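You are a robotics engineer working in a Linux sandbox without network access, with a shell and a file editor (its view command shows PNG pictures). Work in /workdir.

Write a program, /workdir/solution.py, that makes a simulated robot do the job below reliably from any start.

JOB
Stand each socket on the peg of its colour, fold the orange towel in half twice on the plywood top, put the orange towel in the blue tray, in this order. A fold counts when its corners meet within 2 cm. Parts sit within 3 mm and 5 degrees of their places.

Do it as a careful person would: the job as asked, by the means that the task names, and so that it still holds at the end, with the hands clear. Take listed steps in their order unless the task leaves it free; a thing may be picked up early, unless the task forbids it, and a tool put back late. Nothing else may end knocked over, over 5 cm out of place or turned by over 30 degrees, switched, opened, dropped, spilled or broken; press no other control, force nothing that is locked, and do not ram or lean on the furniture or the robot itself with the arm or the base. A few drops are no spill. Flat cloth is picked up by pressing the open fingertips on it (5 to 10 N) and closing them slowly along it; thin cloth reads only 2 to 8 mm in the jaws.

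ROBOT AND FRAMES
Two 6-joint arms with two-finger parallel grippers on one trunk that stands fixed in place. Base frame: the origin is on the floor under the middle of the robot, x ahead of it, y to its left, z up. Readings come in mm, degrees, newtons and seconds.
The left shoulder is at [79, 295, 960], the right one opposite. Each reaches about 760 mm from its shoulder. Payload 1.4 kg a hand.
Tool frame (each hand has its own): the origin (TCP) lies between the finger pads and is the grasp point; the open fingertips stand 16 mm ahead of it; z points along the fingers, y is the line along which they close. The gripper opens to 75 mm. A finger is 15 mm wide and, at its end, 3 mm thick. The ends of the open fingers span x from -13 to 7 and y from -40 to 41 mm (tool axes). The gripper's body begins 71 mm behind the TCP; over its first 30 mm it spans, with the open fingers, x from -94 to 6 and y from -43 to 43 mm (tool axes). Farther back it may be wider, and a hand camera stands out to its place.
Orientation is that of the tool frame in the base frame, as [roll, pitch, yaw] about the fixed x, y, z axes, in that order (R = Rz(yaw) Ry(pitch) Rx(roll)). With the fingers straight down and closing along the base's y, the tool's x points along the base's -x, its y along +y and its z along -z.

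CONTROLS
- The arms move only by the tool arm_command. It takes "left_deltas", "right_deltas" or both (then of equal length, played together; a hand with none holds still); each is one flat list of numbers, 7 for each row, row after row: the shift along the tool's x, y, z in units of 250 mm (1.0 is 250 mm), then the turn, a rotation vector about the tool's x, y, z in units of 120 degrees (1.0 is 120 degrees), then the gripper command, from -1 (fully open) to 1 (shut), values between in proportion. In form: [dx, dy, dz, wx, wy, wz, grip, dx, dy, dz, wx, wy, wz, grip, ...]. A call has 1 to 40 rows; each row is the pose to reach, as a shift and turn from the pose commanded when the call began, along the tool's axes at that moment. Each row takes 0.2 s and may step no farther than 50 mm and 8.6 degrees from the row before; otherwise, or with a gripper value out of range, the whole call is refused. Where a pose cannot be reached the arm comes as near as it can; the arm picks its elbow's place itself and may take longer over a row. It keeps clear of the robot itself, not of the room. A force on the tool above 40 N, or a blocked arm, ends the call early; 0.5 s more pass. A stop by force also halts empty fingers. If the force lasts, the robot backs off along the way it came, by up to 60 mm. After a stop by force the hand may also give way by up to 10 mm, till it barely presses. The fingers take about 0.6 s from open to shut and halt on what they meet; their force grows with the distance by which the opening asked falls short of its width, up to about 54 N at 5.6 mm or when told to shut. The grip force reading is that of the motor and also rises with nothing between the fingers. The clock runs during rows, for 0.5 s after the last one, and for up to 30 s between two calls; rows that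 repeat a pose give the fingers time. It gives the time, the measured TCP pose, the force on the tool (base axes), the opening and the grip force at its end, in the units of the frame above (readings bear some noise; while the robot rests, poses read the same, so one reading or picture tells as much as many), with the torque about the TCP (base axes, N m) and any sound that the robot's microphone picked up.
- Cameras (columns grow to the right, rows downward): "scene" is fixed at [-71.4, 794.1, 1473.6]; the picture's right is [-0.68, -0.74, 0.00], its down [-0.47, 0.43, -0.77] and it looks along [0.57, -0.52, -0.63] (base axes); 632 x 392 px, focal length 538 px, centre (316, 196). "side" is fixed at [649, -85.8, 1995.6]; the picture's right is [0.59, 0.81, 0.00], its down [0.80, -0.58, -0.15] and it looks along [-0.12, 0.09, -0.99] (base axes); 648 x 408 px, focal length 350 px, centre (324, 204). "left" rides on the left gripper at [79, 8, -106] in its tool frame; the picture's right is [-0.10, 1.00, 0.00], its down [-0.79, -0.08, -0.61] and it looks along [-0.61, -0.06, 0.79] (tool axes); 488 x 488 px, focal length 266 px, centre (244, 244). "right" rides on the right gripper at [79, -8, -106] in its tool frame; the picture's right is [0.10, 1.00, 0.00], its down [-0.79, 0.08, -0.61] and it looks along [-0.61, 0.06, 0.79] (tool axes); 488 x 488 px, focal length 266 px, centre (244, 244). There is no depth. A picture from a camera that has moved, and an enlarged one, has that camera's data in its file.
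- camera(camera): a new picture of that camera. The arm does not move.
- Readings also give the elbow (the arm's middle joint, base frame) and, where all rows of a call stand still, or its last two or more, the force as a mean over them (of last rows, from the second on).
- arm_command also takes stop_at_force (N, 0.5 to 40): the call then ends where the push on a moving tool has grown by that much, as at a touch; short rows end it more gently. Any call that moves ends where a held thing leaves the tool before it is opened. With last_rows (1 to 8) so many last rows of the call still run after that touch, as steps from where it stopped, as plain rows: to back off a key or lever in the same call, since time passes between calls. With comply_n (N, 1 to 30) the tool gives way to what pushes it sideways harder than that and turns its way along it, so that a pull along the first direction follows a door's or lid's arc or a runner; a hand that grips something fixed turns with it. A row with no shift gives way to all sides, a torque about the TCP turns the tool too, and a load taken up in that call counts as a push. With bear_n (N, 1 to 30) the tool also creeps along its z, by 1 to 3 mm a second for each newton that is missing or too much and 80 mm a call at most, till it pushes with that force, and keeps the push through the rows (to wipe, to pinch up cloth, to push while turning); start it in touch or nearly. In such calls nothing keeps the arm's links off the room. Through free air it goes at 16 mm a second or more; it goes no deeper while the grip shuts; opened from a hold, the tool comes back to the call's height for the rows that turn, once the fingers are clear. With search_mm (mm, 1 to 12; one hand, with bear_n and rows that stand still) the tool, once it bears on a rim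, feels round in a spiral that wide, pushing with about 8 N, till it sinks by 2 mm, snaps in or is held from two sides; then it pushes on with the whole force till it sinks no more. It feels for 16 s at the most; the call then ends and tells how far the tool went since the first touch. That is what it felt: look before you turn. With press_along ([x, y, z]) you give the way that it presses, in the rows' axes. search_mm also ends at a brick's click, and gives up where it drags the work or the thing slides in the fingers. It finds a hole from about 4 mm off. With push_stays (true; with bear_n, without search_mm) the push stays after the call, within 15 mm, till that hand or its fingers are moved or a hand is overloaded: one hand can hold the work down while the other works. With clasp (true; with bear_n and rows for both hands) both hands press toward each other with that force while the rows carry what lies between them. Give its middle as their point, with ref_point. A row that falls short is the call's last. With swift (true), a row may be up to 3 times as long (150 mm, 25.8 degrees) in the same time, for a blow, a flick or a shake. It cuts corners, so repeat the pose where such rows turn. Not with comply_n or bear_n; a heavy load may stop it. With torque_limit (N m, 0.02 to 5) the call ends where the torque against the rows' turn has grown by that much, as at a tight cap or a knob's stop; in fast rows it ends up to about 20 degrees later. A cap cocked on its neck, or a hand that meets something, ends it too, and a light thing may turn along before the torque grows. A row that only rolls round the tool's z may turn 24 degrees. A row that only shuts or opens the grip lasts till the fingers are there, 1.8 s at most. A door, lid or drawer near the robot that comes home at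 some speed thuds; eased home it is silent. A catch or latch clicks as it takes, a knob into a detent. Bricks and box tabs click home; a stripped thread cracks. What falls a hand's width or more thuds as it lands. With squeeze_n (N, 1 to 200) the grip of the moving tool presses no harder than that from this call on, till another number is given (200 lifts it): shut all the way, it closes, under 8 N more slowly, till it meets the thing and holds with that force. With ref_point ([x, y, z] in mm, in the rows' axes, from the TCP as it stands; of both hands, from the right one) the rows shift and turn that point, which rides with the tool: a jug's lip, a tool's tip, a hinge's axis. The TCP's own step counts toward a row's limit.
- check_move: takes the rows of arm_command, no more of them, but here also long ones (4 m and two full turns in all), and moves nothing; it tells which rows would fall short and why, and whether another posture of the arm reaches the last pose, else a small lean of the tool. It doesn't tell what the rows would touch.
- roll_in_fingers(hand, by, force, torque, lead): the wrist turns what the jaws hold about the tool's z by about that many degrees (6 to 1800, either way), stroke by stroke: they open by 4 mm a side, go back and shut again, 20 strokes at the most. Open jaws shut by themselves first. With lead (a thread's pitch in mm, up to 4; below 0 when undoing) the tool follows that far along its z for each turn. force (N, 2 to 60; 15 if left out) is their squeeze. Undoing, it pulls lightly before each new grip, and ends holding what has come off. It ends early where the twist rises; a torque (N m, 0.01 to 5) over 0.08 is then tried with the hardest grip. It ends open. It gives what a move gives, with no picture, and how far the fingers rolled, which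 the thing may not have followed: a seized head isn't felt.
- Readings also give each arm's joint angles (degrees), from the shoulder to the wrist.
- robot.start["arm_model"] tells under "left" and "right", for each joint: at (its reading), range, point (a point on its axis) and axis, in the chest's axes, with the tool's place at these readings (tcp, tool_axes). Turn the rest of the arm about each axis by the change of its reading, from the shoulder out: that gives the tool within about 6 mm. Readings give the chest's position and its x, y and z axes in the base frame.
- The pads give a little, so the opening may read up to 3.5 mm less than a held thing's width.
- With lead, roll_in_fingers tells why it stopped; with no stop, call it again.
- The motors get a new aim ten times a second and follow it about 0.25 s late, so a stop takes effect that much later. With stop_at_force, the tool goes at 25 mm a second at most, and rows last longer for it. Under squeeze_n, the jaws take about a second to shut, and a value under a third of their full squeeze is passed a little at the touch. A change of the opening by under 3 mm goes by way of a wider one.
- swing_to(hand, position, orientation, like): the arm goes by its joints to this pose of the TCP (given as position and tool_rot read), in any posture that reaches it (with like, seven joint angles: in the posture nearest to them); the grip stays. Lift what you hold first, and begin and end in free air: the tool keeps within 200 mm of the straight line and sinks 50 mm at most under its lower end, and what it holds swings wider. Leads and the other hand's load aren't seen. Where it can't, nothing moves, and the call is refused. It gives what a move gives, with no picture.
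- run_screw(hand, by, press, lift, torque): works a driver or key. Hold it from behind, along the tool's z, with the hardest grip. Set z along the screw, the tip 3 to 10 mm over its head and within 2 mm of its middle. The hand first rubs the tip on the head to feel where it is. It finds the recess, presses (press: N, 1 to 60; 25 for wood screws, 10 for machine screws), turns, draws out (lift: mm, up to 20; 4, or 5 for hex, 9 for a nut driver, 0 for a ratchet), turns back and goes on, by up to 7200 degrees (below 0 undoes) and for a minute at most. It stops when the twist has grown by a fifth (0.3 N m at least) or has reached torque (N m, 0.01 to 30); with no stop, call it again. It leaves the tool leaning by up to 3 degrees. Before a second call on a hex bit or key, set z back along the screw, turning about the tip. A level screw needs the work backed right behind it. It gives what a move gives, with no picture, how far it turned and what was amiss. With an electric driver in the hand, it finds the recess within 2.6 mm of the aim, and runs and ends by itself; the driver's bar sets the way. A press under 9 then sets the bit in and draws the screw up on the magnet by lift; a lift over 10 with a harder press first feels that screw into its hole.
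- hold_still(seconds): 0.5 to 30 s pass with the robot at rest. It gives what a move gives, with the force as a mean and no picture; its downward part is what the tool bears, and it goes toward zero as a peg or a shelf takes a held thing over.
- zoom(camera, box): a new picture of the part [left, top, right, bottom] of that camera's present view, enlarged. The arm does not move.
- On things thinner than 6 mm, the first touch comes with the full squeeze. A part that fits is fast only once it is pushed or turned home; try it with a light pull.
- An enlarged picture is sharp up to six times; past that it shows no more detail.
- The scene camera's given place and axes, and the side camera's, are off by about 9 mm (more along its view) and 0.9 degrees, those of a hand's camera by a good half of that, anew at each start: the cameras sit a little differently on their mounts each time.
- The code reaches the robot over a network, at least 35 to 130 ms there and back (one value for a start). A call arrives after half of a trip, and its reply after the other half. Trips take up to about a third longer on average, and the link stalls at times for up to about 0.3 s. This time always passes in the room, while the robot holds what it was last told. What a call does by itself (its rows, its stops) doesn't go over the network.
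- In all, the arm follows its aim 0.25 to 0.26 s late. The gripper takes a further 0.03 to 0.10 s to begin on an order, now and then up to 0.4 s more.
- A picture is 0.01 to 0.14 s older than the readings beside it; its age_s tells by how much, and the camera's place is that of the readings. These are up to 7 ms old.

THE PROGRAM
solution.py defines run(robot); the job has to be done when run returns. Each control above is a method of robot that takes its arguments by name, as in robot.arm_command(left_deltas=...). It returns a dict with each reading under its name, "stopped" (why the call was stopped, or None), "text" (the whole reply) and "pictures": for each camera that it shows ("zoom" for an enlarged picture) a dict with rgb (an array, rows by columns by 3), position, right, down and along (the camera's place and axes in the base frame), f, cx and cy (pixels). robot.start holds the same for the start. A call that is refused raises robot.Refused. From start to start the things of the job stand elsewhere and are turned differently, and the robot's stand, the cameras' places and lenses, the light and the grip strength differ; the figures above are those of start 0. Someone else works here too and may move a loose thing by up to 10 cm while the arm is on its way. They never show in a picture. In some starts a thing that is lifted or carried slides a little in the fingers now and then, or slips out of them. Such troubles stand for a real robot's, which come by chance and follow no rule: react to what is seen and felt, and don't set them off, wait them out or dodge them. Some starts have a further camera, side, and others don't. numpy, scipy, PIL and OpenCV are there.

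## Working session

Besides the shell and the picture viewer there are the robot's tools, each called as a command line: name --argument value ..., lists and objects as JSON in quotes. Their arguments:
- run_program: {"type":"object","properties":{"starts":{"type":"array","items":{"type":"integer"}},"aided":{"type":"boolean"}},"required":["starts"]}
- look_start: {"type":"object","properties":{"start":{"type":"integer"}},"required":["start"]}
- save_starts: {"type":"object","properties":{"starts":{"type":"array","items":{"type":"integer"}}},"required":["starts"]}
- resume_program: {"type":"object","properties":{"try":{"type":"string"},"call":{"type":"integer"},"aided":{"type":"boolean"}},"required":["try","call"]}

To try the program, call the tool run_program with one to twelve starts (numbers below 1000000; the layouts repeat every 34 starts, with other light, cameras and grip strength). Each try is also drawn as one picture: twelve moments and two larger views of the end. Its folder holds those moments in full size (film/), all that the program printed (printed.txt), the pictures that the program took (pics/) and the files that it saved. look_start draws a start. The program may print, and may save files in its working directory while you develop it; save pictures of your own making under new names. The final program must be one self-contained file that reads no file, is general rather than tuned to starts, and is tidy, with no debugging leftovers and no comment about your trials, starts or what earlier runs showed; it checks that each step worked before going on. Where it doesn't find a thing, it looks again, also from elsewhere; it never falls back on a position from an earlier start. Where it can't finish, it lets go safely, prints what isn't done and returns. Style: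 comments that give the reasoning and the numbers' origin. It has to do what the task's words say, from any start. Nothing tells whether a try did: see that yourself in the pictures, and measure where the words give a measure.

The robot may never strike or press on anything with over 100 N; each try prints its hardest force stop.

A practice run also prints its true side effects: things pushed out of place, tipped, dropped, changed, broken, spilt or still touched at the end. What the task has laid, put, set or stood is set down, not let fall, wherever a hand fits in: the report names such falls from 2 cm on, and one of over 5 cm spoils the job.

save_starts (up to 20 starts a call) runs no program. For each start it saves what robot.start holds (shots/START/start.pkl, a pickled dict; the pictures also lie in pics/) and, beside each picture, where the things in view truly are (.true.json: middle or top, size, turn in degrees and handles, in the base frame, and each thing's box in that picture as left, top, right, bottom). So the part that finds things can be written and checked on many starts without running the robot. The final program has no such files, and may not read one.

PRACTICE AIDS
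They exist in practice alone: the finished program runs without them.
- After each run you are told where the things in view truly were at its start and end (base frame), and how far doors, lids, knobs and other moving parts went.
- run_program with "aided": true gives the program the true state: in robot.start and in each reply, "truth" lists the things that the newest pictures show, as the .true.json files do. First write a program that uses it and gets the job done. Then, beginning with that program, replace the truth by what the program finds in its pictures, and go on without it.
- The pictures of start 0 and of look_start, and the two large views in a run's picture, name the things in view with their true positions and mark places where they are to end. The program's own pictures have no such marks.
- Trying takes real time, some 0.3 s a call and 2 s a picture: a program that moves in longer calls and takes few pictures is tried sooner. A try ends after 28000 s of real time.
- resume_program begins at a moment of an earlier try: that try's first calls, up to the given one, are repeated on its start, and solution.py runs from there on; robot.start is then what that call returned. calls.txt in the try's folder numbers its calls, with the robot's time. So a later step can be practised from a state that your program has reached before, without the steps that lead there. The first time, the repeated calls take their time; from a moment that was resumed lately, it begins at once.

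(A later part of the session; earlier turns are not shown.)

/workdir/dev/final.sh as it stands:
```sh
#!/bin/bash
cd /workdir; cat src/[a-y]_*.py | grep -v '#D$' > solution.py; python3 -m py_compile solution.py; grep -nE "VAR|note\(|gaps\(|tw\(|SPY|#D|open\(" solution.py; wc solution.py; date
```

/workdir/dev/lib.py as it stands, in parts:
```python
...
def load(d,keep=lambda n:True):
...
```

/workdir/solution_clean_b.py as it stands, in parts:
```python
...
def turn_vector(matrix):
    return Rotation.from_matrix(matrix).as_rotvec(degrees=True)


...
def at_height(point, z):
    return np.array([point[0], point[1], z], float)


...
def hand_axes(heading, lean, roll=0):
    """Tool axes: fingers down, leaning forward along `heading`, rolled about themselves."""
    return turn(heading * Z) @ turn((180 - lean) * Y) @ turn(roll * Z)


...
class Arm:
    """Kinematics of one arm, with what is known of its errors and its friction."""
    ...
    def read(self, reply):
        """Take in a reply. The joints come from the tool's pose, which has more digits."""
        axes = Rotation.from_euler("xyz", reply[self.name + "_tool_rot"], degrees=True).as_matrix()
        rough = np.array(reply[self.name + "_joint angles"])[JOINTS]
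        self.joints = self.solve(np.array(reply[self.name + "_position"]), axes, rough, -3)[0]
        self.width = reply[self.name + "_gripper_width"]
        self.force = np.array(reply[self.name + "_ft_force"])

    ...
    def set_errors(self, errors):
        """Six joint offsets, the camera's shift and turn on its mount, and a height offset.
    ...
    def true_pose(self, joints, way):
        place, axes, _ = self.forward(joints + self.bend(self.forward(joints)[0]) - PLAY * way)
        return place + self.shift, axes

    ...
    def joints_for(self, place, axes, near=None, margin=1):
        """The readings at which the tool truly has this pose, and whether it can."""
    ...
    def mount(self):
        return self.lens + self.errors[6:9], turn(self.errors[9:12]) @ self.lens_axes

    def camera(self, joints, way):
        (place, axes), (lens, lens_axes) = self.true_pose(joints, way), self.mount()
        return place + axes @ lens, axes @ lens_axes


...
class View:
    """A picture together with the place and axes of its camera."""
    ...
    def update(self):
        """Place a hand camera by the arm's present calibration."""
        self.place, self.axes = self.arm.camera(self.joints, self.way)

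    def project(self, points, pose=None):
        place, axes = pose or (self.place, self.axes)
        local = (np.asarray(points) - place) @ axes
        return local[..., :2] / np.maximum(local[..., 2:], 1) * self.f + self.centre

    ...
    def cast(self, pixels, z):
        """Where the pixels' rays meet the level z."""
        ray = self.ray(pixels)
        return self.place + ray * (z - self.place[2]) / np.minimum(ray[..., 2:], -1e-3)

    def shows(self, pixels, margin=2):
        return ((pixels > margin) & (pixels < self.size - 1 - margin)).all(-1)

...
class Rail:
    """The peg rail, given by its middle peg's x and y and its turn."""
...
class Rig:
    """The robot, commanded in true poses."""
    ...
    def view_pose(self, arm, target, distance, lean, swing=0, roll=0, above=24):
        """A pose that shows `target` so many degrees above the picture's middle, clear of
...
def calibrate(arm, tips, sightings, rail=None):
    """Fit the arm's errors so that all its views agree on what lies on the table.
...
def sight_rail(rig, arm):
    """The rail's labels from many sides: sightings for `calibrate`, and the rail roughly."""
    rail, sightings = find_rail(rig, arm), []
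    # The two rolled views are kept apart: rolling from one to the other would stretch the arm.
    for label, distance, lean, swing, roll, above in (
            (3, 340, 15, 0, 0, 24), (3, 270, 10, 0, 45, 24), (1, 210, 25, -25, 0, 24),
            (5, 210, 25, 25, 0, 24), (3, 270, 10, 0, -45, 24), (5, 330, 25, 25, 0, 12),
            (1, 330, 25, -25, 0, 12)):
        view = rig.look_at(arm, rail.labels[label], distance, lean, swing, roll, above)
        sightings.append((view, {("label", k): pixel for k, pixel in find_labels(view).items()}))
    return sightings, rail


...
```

```bash
cd /workdir; python dev/wrist.py 023 024 025 030 | awk '{print}' | python -c "
import sys,re
for l in sys.stdin:
    m=re.search(r'lag \[(.*?)\].*F (\d+)',l)
    if not m or float(m[1].split()[2])<-2.2 or int(m[2])>22:
        if 'start219 l' not in l and 'start253 l' not in l: print(l,end='')
"
cat > dev/mc.py <<'E'
import pickle,numpy as np,importlib.util,types
from multiprocessing import Pool
np.set_printoptions(precision=2,suppress=True,linewidth=200)
spec=importlib.util.spec_from_file_location('s','/workdir/solution_clean_b.py'); S=importlib.util.module_from_spec(spec); spec.loader.exec_module(S)
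start,L=pickle.load(open('/workdir/runs/030_start253/log.pkl','rb'))
def trial(a):
    lean,x,seed=a; g=np.random.default_rng(seed)
    rig=S.Rig(types.SimpleNamespace(start=start)); arm=rig.left; true=S.Arm(start,'left'); true.set_errors(g.normal(size=13)*S.ERROR_SPREAD)
    rail=S.Rail([x,272+seed%3*75,0]); sight=[]; J=[]
    for label,d,l,sw,roll,ab in ((3,340,15,0,0,24),(3,270,lean,0,45,24),(1,210,25,-25,0,24),(5,210,25,25,0,24),(3,270,lean,0,-45,24),(5,330,25,25,0,12),(1,330,25,-25,0,12)):
        arm.joints=arm.joints_for(*rig.view_pose(arm,rail.labels[label],d,l,sw,roll,ab))[0]; v=S.View(start['pictures']['left'],arm); J.append(arm.joints)
        px=v.project(rail.labels,true.camera(arm.joints+g.normal(size=6)*.09,0))+g.normal(size=(7,2))*.3
        sight.append((v,{('label',k):p for k,p in enumerate(px) if v.shows(p)}))
    tips=v,v.project(S.FINGERTIPS,true.mount())+g.normal(size=(2,2))*.4
    r,m=S.calibrate(arm,tips,sight,rail)
    foot=S.at_height([x-130,300],S.TABLE); A=S.hand_axes(0,25)
    q=arm.joints_for(foot+76*S.Z,A)[0]; v.joints=q; v.update()
    est=v.cast(v.project(foot+38*S.Z,true.camera(q,0)),S.TABLE+38)-38*S.Z
    q=arm.joints_for(est+33*S.Z,A)[0]; p,R=true.true_pose(q,0)
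    return np.r_[p-foot-33*S.Z,S.turn_vector(R@A.T)[:2],J[1][2:4]]
with Pool(4) as P:
    for x in (454,554,604):
        for lean in (10,20):
            R=np.array(P.map(trial,[(lean,x,s) for s in range(40)])); print(x,lean,'rms mm/deg',np.sqrt((R[:,:5]**2).mean(0)),'elbow,wrist',R[:,5:].mean(0))
E
python dev/mc.py
```

```text
6980 moves
offsets [-3.8 -3.4 -3.2 -3.1  5.5  5.7  9.1  9.2]
454 10 rms mm/deg [1.03 0.16 0.86 0.17 0.18] elbow,wrist [100.37  51.47]
454 20 rms mm/deg [1.04 0.16 0.85 0.17 0.18] elbow,wrist [119.44  36.03]
554 10 rms mm/deg [1.   0.16 0.82 0.18 0.21] elbow,wrist [66.18 63.13]
554 20 rms mm/deg [1.   0.16 0.82 0.18 0.21] elbow,wrist [93.5  41.61]
604 10 rms mm/deg [0.99 0.16 0.8  0.19 0.22] elbow,wrist [43.91 71.03]
604 20 rms mm/deg [0.97 0.16 0.8  0.19 0.23] elbow,wrist [76.47 47.57]
```

```bash
cd /workdir; python - <<'E'
import re
p='src/f_survey.py'; s=open(p).read()
a="    # The two rolled views are kept apart: rolling from one to the other would stretch the arm.\n"
assert a in s
s=s.replace(a,"    # Leaning forward keeps the wrist, whose error is not yet known, well off its end stop.\n")
assert s.count('(3, 270, 10, 0,')==2
s=s.replace('(3, 270, 10, 0,','(3, 270, 20, 0,')
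open(p,'w').write(s)
E
bash dev/final.sh; diff solution.py solution_clean_b.py; cp solution.py solution_clean_c.py
```

```text
 1777 11625 89645 solution.py
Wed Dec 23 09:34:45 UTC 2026
1003c1003
<     # Leaning forward keeps the wrist, whose error is not yet known, well off its end stop.
---
>     # The two rolled views are kept apart: rolling from one to the other would stretch the arm.
1005,1006c1005,1006
<             (3, 340, 15, 0, 0, 24), (3, 270, 20, 0, 45, 24), (1, 210, 25, -25, 0, 24),
<             (5, 210, 25, 25, 0, 24), (3, 270, 20, 0, -45, 24), (5, 330, 25, 25, 0, 12),
---
>             (3, 340, 15, 0, 0, 24), (3, 270, 10, 0, 45, 24), (1, 210, 25, -25, 0, 24),
>             (5, 210, 25, 25, 0, 24), (3, 270, 10, 0, -45, 24), (5, 330, 25, 25, 0, 12),
```

run_program --starts '[281,282,283,284,285,286,287,288,289,290,291,292]'

```text
start 281: the program ran to its end; ended at 411 s after 262 calls; force stops 0; side effects: none; picture: runs/041_start281/film.png
truly, at the start (base frame, mm): orange banded socket middle [365.0, 467.0, 754.0], turned 93.0 degrees; purple banded socket middle [314.0, 493.0, 754.0], turned -8.0 degrees; yellow banded socket middle [301.0, 263.0, 754.0], turned 93.0 degrees; green banded socket middle [419.0, 459.0, 754.0], turned 21.0 degrees; blue banded socket middle [416.0, 274.0, 754.0], turned 31.0 degrees; red banded socket middle [313.0, 361.0, 754.0], turned 26.0 degrees; white banded socket middle [350.0, 581.0, 754.0], turned -56.0 degrees; orange towel middle [480.0, 65.0, 736.0], its own corners [[300.0, 229.0, 736.0], [345.0, -138.0, 736.0], [660.0, -100.0, 736.0], [614.0, 267.0, 736.0]], 99% lying open; plywood top top [530.0, 80.0, 735.0], turned -90.0 degrees; blue tray top [501.0, -339.0, 739.0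], turned -64.0 degrees; socket set leaflet middle [684.0, 485.0, 868.0], turned -90.0 degrees
truly, at the end (base frame, mm): orange banded socket middle [504.0, 530.0, 766.0], turned 93.0 degrees; purple banded socket middle [504.0, 495.0, 766.0], turned -33.0 degrees; yellow banded socket middle [504.0, 459.0, 766.0], turned 122.0 degrees; green banded socket middle [504.0, 422.0, 766.0], turned 13.0 degrees; blue banded socket middle [504.0, 385.0, 766.0], turned 46.0 degrees; red banded socket middle [504.0, 345.0, 766.0], turned 19.0 degrees; white banded socket middle [504.0, 302.0, 766.0], turned -100.0 degrees; orange towel middle [497.0, -354.0, 743.0], its own corners [[526.0, -240.0, 741.0], [529.0, -240.0, 742.0], [528.0, -242.0, 744.0], [532.0, -242.0, 740.0]], 26% lying open; plywood top top [530.0, 80.0, 735.0], turned -90.0 degrees; blue tray top [501.0, -339.0, 739.0], turned -64.0 degrees; blue tray middle [501.0, -339.0, 750.0], turned -64.0 degrees
The job is done.

start 282: the program ran to its end; ended at 408 s after 269 calls; force stops 0; side effects: none; picture: runs/041_start282/film.png
truly, at the start (base frame, mm): orange banded socket middle [400.0, 396.0, 754.0], turned 91.0 degrees; purple banded socket middle [472.0, 356.0, 754.0], turned 7.0 degrees; yellow banded socket middle [467.0, 302.0, 754.0], turned 168.0 degrees; green banded socket middle [496.0, 251.0, 754.0], turned -159.0 degrees; blue banded socket middle [421.0, 354.0, 754.0], turned 10.0 degrees; red banded socket middle [355.0, 494.0, 754.0], turned 67.0 degrees; white banded socket middle [556.0, 492.0, 754.0], turned -85.0 degrees; orange towel middle [530.0, -35.0, 736.0], its own corners [[350.0, 129.0, 736.0], [395.0, -238.0, 736.0], [710.0,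 -200.0, 736.0], [664.0, 167.0, 736.0]], 99% lying open; plywood top top [580.0, -20.0, 735.0], turned -90.0 degrees; blue tray top [536.0, -414.0, 739.0], turned -92.0 degrees
truly, at the end (base frame, mm): orange banded socket middle [553.0, 428.0, 766.0], turned 65.0 degrees; purple banded socket middle [554.0, 394.0, 766.0], turned 11.0 degrees; yellow banded socket middle [554.0, 358.0, 766.0], turned 174.0 degrees; green banded socket middle [554.0, 322.0, 766.0], turned -148.0 degrees; blue banded socket middle [554.0, 284.0, 766.0], turned -1.0 degrees; red banded socket middle [554.0, 245.0, 766.0], turned 31.0 degrees; white banded socket middle [554.0, 202.0, 766.0], turned -117.0 degrees; orange towel middle [528.0, -420.0, 743.0], its own corners [[605.0, -332.0, 741.0], [605.0, -330.0, 743.0], [604.0, -332.0, 744.0], [607.0, -337.0, 740.0]], 26% lying open; plywood top top [580.0, -20.0, 735.0], turned -90.0 degrees; blue tray top [536.0, -414.0, 739.0], turned -92.0 degrees; blue tray middle [536.0, -414.0, 750.0], turned -92.0 degrees
Setback: the orange socket has slipped from the fingers.
The job is done.

start 283: the program ran to its end; ended at 394 s after 263 calls; force stops 0; side effects: none; picture: runs/041_start283/film.png
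truly, at the start (base frame, mm): orange banded socket middle [264.0, 437.0, 754.0], turned -132.0 degrees; purple banded socket middle [367.0, 566.0, 754.0], turned 80.0 degrees; yellow banded socket middle [350.0, 451.0, 754.0], turned -91.0 degrees; green banded socket middle [311.0, 475.0, 754.0], turned 173.0 degrees; blue banded socket middle [291.0, 226.0, 754.0], turned 66.0 degrees; red banded socket middle [343.0, 384.0, 754.0], turned 127.0 degrees; white banded socket middle [350.0, 245.0, 754.0], turned 53.0 degrees; orange towel middle [430.0, 15.0, 736.0], its own corners [[250.0, 179.0, 736.0], [295.0, -188.0, 736.0], [610.0, -150.0, 736.0], [564.0, 217.0, 736.0]], 99% lying open; plywood top top [480.0, 30.0, 735.0], turned -90.0 degrees; blue tray top [409.0, -361.0, 739.0], turned -92.0 degrees; socket set leaflet middle [624.0, 443.0, 868.0], turned -91.0 degrees; blue tray middle [409.0, -361.0, 750.0], turned -92.0 degrees
truly, at the end (base frame, mm): orange banded socket middle [453.0, 479.0, 766.0], turned -159.0 degrees; purple banded socket middle [453.0, 444.0, 766.0], turned 57.0 degrees; yellow banded socket middle [453.0, 409.0, 766.0], turned -102.0 degrees; green banded socket middle [453.0, 372.0, 766.0], turned 149.0 degrees; blue banded socket middle [454.0, 335.0, 766.0], turned 88.0 degrees; red banded socket middle [454.0, 295.0, 766.0], turned 110.0 degrees; white banded socket middle [454.0, 252.0, 766.0], turned 57.0 degrees; orange towel middle [396.0, -362.0, 743.0], its own corners [[469.0, -274.0, 741.0], [477.0, -275.0, 742.0], [474.0, -275.0, 745.0], [472.0, -277.0, 740.0]], 26% lying open; plywood top top [480.0, 30.0, 735.0], turned -90.0 degrees; blue tray top [409.0, -361.0, 739.0], turned -92.0 degrees; blue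 tray middle [409.0, -361.0, 750.0], turned -92.0 degrees; socket set leaflet middle [624.0, 443.0, 868.0], turned -91.0 degrees
The job is done.

start 284: the program ran to its end; ended at 383 s after 250 calls; force stops 0; side effects: none; picture: runs/041_start284/film.png
truly, at the start (base frame, mm): orange banded socket middle [371.0, 387.0, 754.0], turned 134.0 degrees; purple banded socket middle [487.0, 313.0, 754.0], turned 173.0 degrees; yellow banded socket middle [390.0, 483.0, 754.0], turned 108.0 degrees; green banded socket middle [440.0, 357.0, 754.0], turned -110.0 degrees; blue banded socket middle [425.0, 417.0, 754.0], turned 152.0 degrees; red banded socket middle [396.0, 276.0, 754.0], turned -91.0 degrees; white banded socket middle [395.0, 178.0, 754.0], turned 176.0 degrees; orange towel middle [530.0, -35.0, 736.0], its own corners [[350.0, 129.0, 736.0], [395.0, -238.0, 736.0], [710.0, -200.0, 736.0], [664.0, 168.0, 736.0]], 99% lying open; plywood top top [580.0, -20.0, 735.0], turned -90.0 degrees; blue tray top [628.0, -422.0, 739.0], turned -109.0 degrees
truly, at the end (base frame, mm): orange banded socket middle [554.0, 430.0, 766.0], turned 132.0 degrees; purple banded socket middle [555.0, 395.0, 766.0], turned -177.0 degrees; yellow banded socket middle [553.0, 360.0, 766.0], turned 85.0 degrees; green banded socket middle [554.0, 322.0, 766.0], turned -114.0 degrees; blue banded socket middle [554.0, 285.0, 766.0], turned 133.0 degrees; red banded socket middle [554.0, 245.0, 766.0], turned -87.0 degrees; white banded socket middle [554.0, 202.0, 766.0], turned -172.0 degrees; orange towel middle [622.0, -429.0, 743.0], its own corners [[731.0, -387.0, 741.0], [731.0, -383.0, 742.0], [729.0, -385.0, 745.0], [731.0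, -394.0, 740.0]], 26% lying open; plywood top top [580.0, -20.0, 735.0], turned -90.0 degrees; blue tray top [628.0, -422.0, 739.0], turned -109.0 degrees; blue tray middle [628.0, -422.0, 750.0], turned -109.0 degrees
The job is done.

start 285: the program ran to its end; ended at 425 s after 277 calls; force stops 0; side effects: none; picture: runs/041_start285/film.png
truly, at the start (base frame, mm): orange banded socket middle [316.0, 132.0, 754.0], turned -158.0 degrees; purple banded socket middle [464.0, 455.0, 754.0], turned -102.0 degrees; yellow banded socket middle [396.0, 67.0, 754.0], turned 172.0 degrees; green banded socket middle [347.0, 277.0, 754.0], turned -147.0 degrees; blue banded socket middle [299.0, 283.0, 754.0], turned 110.0 degrees; red banded socket middle [345.0, 206.0, 754.0], turned -124.0 degrees; white banded socket middle [416.0, 125.0, 754.0], turned 115.0 degrees; orange towel middle [480.0, -135.0, 736.0], its own corners [[300.0, 29.0, 736.0], [344.0, -338.0, 736.0], [660.0, -300.0, 736.0], [614.0, 67.0, 736.0]], 99% lying open; plywood top top [530.0, -120.0, 735.0], turned -90.0 degrees; blue tray top [463.0, -527.0, 739.0], turned -103.0 degrees; socket set leaflet middle [677.0, 285.0, 868.0], turned -90.0 degrees; blue tray middle [463.0, -527.0, 750.0], turned -103.0 degrees
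truly, at the end (base frame, mm): orange banded socket middle [503.0, 329.0, 766.0], turned -120.0 degrees; purple banded socket middle [504.0, 294.0, 766.0], turned -124.0 degrees; yellow banded socket middle [503.0, 259.0, 766.0], turned -159.0 degrees; green banded socket middle [504.0, 223.0, 766.0], turned -153.0 degrees; blue banded socket middle [504.0, 185.0, 766.0], turned 84.0 degrees; red banded socket middle [504.0, 145.0, 766.0], turned -145.0 degrees; white banded socket middle [504.0, 102.0, 766.0], turned 103.0 degrees; orange towel middle [457.0, -527.0, 743.0], its own corners [[543.0, -450.0, 742.0], [548.0, -450.0, 743.0], [547.0, -453.0, 746.0], [544.0, -451.0, 740.0]], 27% lying open; plywood top top [530.0, -120.0, 735.0], turned -90.0 degrees; blue tray top [463.0, -527.0, 739.0], turned -103.0 degrees; blue tray middle [463.0, -527.0, 750.0], turned -103.0 degrees; socket set leaflet middle [677.0, 285.0, 868.0], turned -90.0 degrees
Setback: the red socket has slipped from the fingers.
Setback: the white socket has slipped from the fingers.
The job is done.

start 286: the program ran to its end; ended at 413 s after 250 calls; force stops 0; side effects: none; picture: runs/041_start286/film.png
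truly, at the start (base frame, mm): orange banded socket middle [444.0, 333.0, 754.0], turned -75.0 degrees; purple banded socket middle [408.0, 106.0, 754.0], turned 89.0 degrees; yellow banded socket middle [469.0, 260.0, 754.0], turned 16.0 degrees; green banded socket middle [478.0, 411.0, 754.0], turned 109.0 degrees; blue banded socket middle [453.0, 165.0, 754.0], turned -161.0 degrees; red banded socket middle [384.0, 347.0, 754.0], turned 74.0 degrees; white banded socket middle [366.0, 176.0, 754.0], turned 76.0 degrees; orange towel middle [530.0, -85.0, 736.0], its own corners [[350.0, 79.0, 736.0], [395.0, -288.0, 736.0], [710.0, -250.0, 736.0], [664.0, 117.0, 736.0]], 99% lying open; plywood top top [580.0, -70.0, 735.0], turned -90.0 degrees; blue tray top [531.0, -452.0, 739.0], turned -84.0 degrees
truly, at the end (base frame, mm): orange banded socket middle [554.0, 379.0, 766.0], turned -71.0 degrees; purple banded socket middle [555.0, 344.0, 766.0], turned 123.0 degrees; yellow banded socket middle [554.0, 308.0, 766.0], turned 23.0 degrees; green banded socket middle [554.0, 272.0, 766.0], turned 93.0 degrees; blue banded socket middle [555.0, 234.0, 766.0], turned -146.0 degrees; red banded socket middle [555.0, 195.0, 766.0], turned 60.0 degrees; white banded socket middle [554.0, 152.0, 766.0], turned 82.0 degrees; orange towel middle [527.0, -464.0, 743.0], its own corners [[599.0, -372.0, 741.0], [602.0, -373.0, 742.0], [599.0, -373.0, 744.0], [603.0, -374.0, 740.0]], 26% lying open; plywood top top [580.0, -70.0, 735.0], turned -90.0 degrees; blue tray top [531.0, -452.0, 739.0], turned -84.0 degrees; blue tray middle [531.0, -452.0, 750.0], turned -84.0 degrees
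The job is done.

start 287: the program ran to its end; ended at 460 s after 299 calls; force stops 0; side effects: none; picture: runs/041_start287/film.png
truly, at the start (base frame, mm): orange banded socket middle [375.0, 99.0, 754.0], turned 15.0 degrees; purple banded socket middle [406.0, 336.0, 754.0], turned 24.0 degrees; yellow banded socket middle [376.0, 149.0, 754.0], turned -79.0 degrees; green banded socket middle [432.0, 279.0, 754.0], turned 164.0 degrees; blue banded socket middle [473.0, 156.0, 754.0], turned -162.0 degrees; red banded socket middle [391.0, 218.0, 754.0], turned 33.0 degrees; white banded socket middle [440.0, 475.0, 754.0], turned -9.0 degrees; orange towel middle [530.0, -85.0, 736.0], its own corners [[350.0, 79.0, 736.0], [395.0, -288.0, 736.0], [710.0, -250.0, 736.0], [664.0, 117.0, 736.0]], 99% lying open; plywood top top [580.0, -70.0, 735.0], turned -90.0 degrees; blue tray top [484.0, -467.0, 739.0], turned -91.0 degrees; socket set leaflet middle [734.0, 335.0, 868.0], turned -90.0 degrees
truly, at the end (base frame, mm): orange banded socket middle [554.0, 380.0, 766.0], turned 57.0 degrees; purple banded socket middle [553.0, 345.0, 766.0], turned 23.0 degrees; yellow banded socket middle [553.0, 309.0, 766.0], turned -52.0 degrees; green banded socket middle [553.0, 272.0, 766.0], turned 165.0 degrees; blue banded socket middle [554.0, 234.0, 766.0], turned -151.0 degrees; red banded socket middle [554.0, 195.0, 766.0], turned 38.0 degrees; white banded socket middle [553.0, 152.0, 766.0], turned -52.0 degrees; orange towel middle [481.0, -472.0, 743.0], its own corners [[552.0, -380.0, 741.0], [553.0, -378.0, 742.0], [551.0, -380.0, 746.0], [555.0, -383.0, 740.0]], 26% lying open; plywood top top [580.0, -70.0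, 735.0], turned -90.0 degrees; blue tray top [484.0, -467.0, 739.0], turned -91.0 degrees; blue tray middle [484.0, -467.0, 750.0], turned -91.0 degrees
The job is done.

start 288: the program ran to its end; ended at 398 s after 259 calls; force stops 0; side effects: none; picture: runs/041_start288/film.png
truly, at the start (base frame, mm): orange banded socket middle [403.0, 542.0, 754.0], turned 162.0 degrees; purple banded socket middle [349.0, 279.0, 754.0], turned -16.0 degrees; yellow banded socket middle [431.0, 261.0, 754.0], turned -140.0 degrees; green banded socket middle [397.0, 182.0, 754.0], turned -163.0 degrees; blue banded socket middle [371.0, 365.0, 754.0], turned -144.0 degrees; red banded socket middle [426.0, 435.0, 754.0], turned -36.0 degrees; white banded socket middle [471.0, 511.0, 754.0], turned -59.0 degrees; orange towel middle [480.0, -35.0, 736.0], its own corners [[300.0, 129.0, 736.0], [345.0, -238.0, 736.0], [660.0, -200.0, 736.0], [614.0, 167.0, 736.0]], 99% lying open; plywood top top [530.0, -20.0, 735.0], turned -90.0 degrees; blue tray top [516.0, -402.0, 739.0], turned -79.0 degrees; socket set leaflet middle [653.0, 383.0, 868.0], turned -91.0 degrees
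truly, at the end (base frame, mm): orange banded socket middle [504.0, 430.0, 766.0], turned 144.0 degrees; purple banded socket middle [503.0, 394.0, 766.0], turned 1.0 degrees; yellow banded socket middle [504.0, 358.0, 766.0], turned -126.0 degrees; green banded socket middle [505.0, 322.0, 766.0], turned -141.0 degrees; blue banded socket middle [504.0, 285.0, 766.0], turned -157.0 degrees; red banded socket middle [504.0, 245.0, 766.0], turned -62.0 degrees; white banded socket middle [504.0, 202.0, 766.0], turned -124.0 degrees; orange towel middle [509.0, -401.0, 743.0], its own corners [[568.0, -300.0, 741.0], [568.0, -298.0, 742.0], [567.0, -299.0, 745.0], [570.0, -303.0, 740.0]], 26% lying open; plywood top top [530.0, -20.0, 735.0], turned -90.0 degrees; blue tray top [516.0, -402.0, 739.0], turned -79.0 degrees; blue tray middle [516.0, -402.0, 750.0], turned -79.0 degrees; socket set leaflet middle [653.0, 383.0, 868.0], turned -91.0 degrees
Setback: the white socket has slipped from the fingers.
The job is done.

start 289: the program ran to its end; ended at 401 s after 246 calls; force stops 0; side effects: none; picture: runs/041_start289/film.png
truly, at the start (base frame, mm): orange banded socket middle [473.0, 525.0, 754.0], turned -108.0 degrees; purple banded socket middle [368.0, 272.0, 754.0], turned 28.0 degrees; yellow banded socket middle [446.0, 249.0, 754.0], turned 142.0 degrees; green banded socket middle [361.0, 319.0, 754.0], turned 26.0 degrees; blue banded socket middle [385.0, 456.0, 754.0], turned 117.0 degrees; red banded socket middle [515.0, 585.0, 754.0], turned 56.0 degrees; white banded socket middle [426.0, 384.0, 754.0], turned 0.0 degrees; orange towel middle [530.0, 15.0, 736.0], its own corners [[350.0, 179.0, 736.0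], [395.0, -188.0, 736.0], [710.0, -150.0, 736.0], [664.0, 217.0, 736.0]], 99% lying open; plywood top top [580.0, 30.0, 735.0], turned -90.0 degrees; blue tray top [595.0, -376.0, 739.0], turned -99.0 degrees
truly, at the end (base frame, mm): orange banded socket middle [555.0, 480.0, 766.0], turned -118.0 degrees; purple banded socket middle [554.0, 445.0, 766.0], turned 51.0 degrees; yellow banded socket middle [554.0, 409.0, 766.0], turned 160.0 degrees; green banded socket middle [555.0, 372.0, 766.0], turned 31.0 degrees; blue banded socket middle [554.0, 334.0, 766.0], turned 95.0 degrees; red banded socket middle [554.0, 295.0, 766.0], turned 24.0 degrees; white banded socket middle [554.0, 252.0, 766.0], turned -18.0 degrees; orange towel middle [593.0, -373.0, 743.0], its own corners [[686.0, -310.0, 741.0], [696.0, -310.0, 742.0], [693.0, -310.0, 745.0], [689.0, -313.0, 740.0]], 26% lying open; plywood top top [580.0, 30.0, 735.0], turned -90.0 degrees; blue tray top [595.0, -376.0, 739.0], turned -99.0 degrees; blue tray middle [595.0, -376.0, 750.0], turned -99.0 degrees
The job is done.

start 290: the program ran to its end; ended at 409 s after 256 calls; force stops 0; side effects: none; picture: runs/041_start290/film.png
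truly, at the start (base frame, mm): orange banded socket middle [429.0, 282.0, 754.0], turned 116.0 degrees; purple banded socket middle [360.0, 333.0, 754.0], turned 176.0 degrees; yellow banded socket middle [304.0, 321.0, 754.0], turned -100.0 degrees; green banded socket middle [302.0, 479.0, 754.0], turned -143.0 degrees; blue banded socket middle [356.0, 289.0, 754.0], turned -77.0 degrees; red banded socket middle [378.0, 431.0, 754.0], turned -2.0 degrees; white banded socket middle [375.0, 487.0, 754.0], turned -21.0 degrees; orange towel middle [480.0, 15.0, 736.0], its own corners [[300.0, 179.0, 736.0], [345.0, -188.0, 736.0], [660.0, -150.0, 736.0], [614.0, 217.0, 736.0]], 99% lying open; plywood top top [530.0, 30.0, 735.0], turned -90.0 degrees; blue tray top [587.0, -355.0, 739.0], turned -70.0 degrees; socket set leaflet middle [684.0, 435.0, 868.0], turned -90.0 degrees
truly, at the end (base frame, mm): orange banded socket middle [503.0, 479.0, 766.0], turned 140.0 degrees; purple banded socket middle [504.0, 444.0, 766.0], turned 167.0 degrees; yellow banded socket middle [504.0, 409.0, 766.0], turned -111.0 degrees; green banded socket middle [505.0, 371.0, 766.0], turned -171.0 degrees; blue banded socket middle [505.0, 334.0, 766.0], turned -70.0 degrees; red banded socket middle [504.0, 295.0, 766.0], turned -23.0 degrees; white banded socket middle [504.0, 252.0, 766.0], turned -58.0 degrees; orange towel middle [582.0, -364.0, 743.0], its own corners [[633.0, -260.0, 741.0], [637.0, -258.0, 742.0], [635.0, -259.0, 744.0], [635.0, -264.0, 740.0]], 26% lying open; plywood top top [530.0, 30.0, 735.0], turned -90.0 degrees; blue tray top [587.0, -355.0, 739.0], turned -70.0 degrees; blue tray middle [587.0, -355.0, 750.0], turned -70.0 degrees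; socket set leaflet middle [684.0, 435.0, 868.0], turned -90.0 degrees
The job is done.

start 291: the program ran to its end; ended at 364 s after 250 calls; force stops 0; side effects: none; picture: runs/041_start291/film.png
truly, at the start (base frame, mm): orange banded socket middle [301.0, 406.0, 754.0], turned 25.0 degrees; purple banded socket middle [318.0, 279.0, 754.0], turned 147.0 degrees; yellow banded socket middle [340.0, 511.0, 754.0], turned -141.0 degrees; green banded socket middle [345.0, 337.0, 754.0], turned -17.0 degrees; blue banded socket middle [282.0, 189.0, 754.0], turned -131.0 degrees; red banded socket middle [276.0, 352.0, 754.0], turned 159.0 degrees; white banded socket middle [368.0, 222.0, 754.0], turned 152.0 degrees; orange towel middle [430.0, -35.0, 736.0], its own corners [[250.0, 129.0, 736.0], [295.0, -238.0, 736.0], [610.0, -200.0, 736.0], [564.0, 167.0, 736.0]], 99% lying open; plywood top top [480.0, -20.0, 735.0], turned -90.0 degrees; blue tray top [478.0, -423.0, 739.0], turned -86.0 degrees; socket set leaflet middle [621.0, 391.0, 868.0], turned -92.0 degrees
truly, at the end (base frame, mm): orange banded socket middle [453.0, 429.0, 766.0], turned -1.0 degrees; purple banded socket middle [454.0, 394.0, 766.0], turned 164.0 degrees; yellow banded socket middle [454.0, 359.0, 766.0], turned -170.0 degrees; green banded socket middle [453.0, 322.0, 766.0], turned -22.0 degrees; blue banded socket middle [454.0, 284.0, 766.0], turned -109.0 degrees; red banded socket middle [455.0, 245.0, 766.0], turned 127.0 degrees; white banded socket middle [453.0, 202.0, 766.0], turned 154.0 degrees; orange towel middle [476.0, -422.0, 743.0], its own corners [[546.0, -328.0, 741.0], [547.0, -328.0, 742.0], [545.0, -329.0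, 744.0], [549.0, -331.0, 740.0]], 26% lying open; plywood top top [480.0, -20.0, 735.0], turned -90.0 degrees; blue tray top [478.0, -423.0, 739.0], turned -86.0 degrees; blue tray middle [478.0, -423.0, 750.0], turned -86.0 degrees; socket set leaflet middle [621.0, 391.0, 868.0], turned -92.0 degrees
The job is done.

start 292: the program ran to its end; ended at 383 s after 272 calls; force stops 0; side effects: none; picture: runs/041_start292/film.png
truly, at the start (base frame, mm): orange banded socket middle [276.0, 151.0, 754.0], turned -7.0 degrees; purple banded socket middle [359.0, 266.0, 754.0], turned 20.0 degrees; yellow banded socket middle [256.0, 216.0, 754.0], turned -163.0 degrees; green banded socket middle [484.0, 496.0, 754.0], turned -32.0 degrees; blue banded socket middle [330.0, 210.0, 754.0], turned -117.0 degrees; red banded socket middle [339.0, 362.0, 754.0], turned 150.0 degrees; white banded socket middle [276.0, 372.0, 754.0], turned 169.0 degrees; orange towel middle [430.0, -35.0, 736.0], its own corners [[250.0, 129.0, 736.0], [295.0, -238.0, 736.0], [610.0, -200.0, 736.0], [564.0, 168.0, 736.0]], 99% lying open; plywood top top [480.0, -20.0, 735.0], turned -90.0 degrees; blue tray top [484.0, -432.0, 739.0], turned -82.0 degrees; socket set leaflet middle [634.0, 385.0, 868.0], turned -90.0 degrees
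truly, at the end (base frame, mm): orange banded socket middle [454.0, 430.0, 766.0], turned 47.0 degrees; purple banded socket middle [455.0, 395.0, 766.0], turned 41.0 degrees; yellow banded socket middle [453.0, 359.0, 766.0], turned -131.0 degrees; green banded socket middle [454.0, 322.0, 766.0], turned -53.0 degrees; blue banded socket middle [454.0, 285.0, 766.0], turned -101.0 degrees; red banded socket middle [454.0, 245.0, 766.0], turned 135.0 degrees; white banded socket middle [454.0, 202.0, 766.0], turned 120.0 degrees; orange towel middle [481.0, -434.0, 743.0], its own corners [[533.0, -331.0, 741.0], [537.0, -329.0, 742.0], [537.0, -331.0, 746.0], [538.0, -335.0, 740.0]], 26% lying open; plywood top top [480.0, -20.0, 735.0], turned -90.0 degrees; blue tray top [484.0, -432.0, 739.0], turned -82.0 degrees; blue tray middle [484.0, -432.0, 750.0], turned -82.0 degrees; socket set leaflet middle [634.0, 385.0, 868.0], turned -90.0 degrees
The job is done.
```

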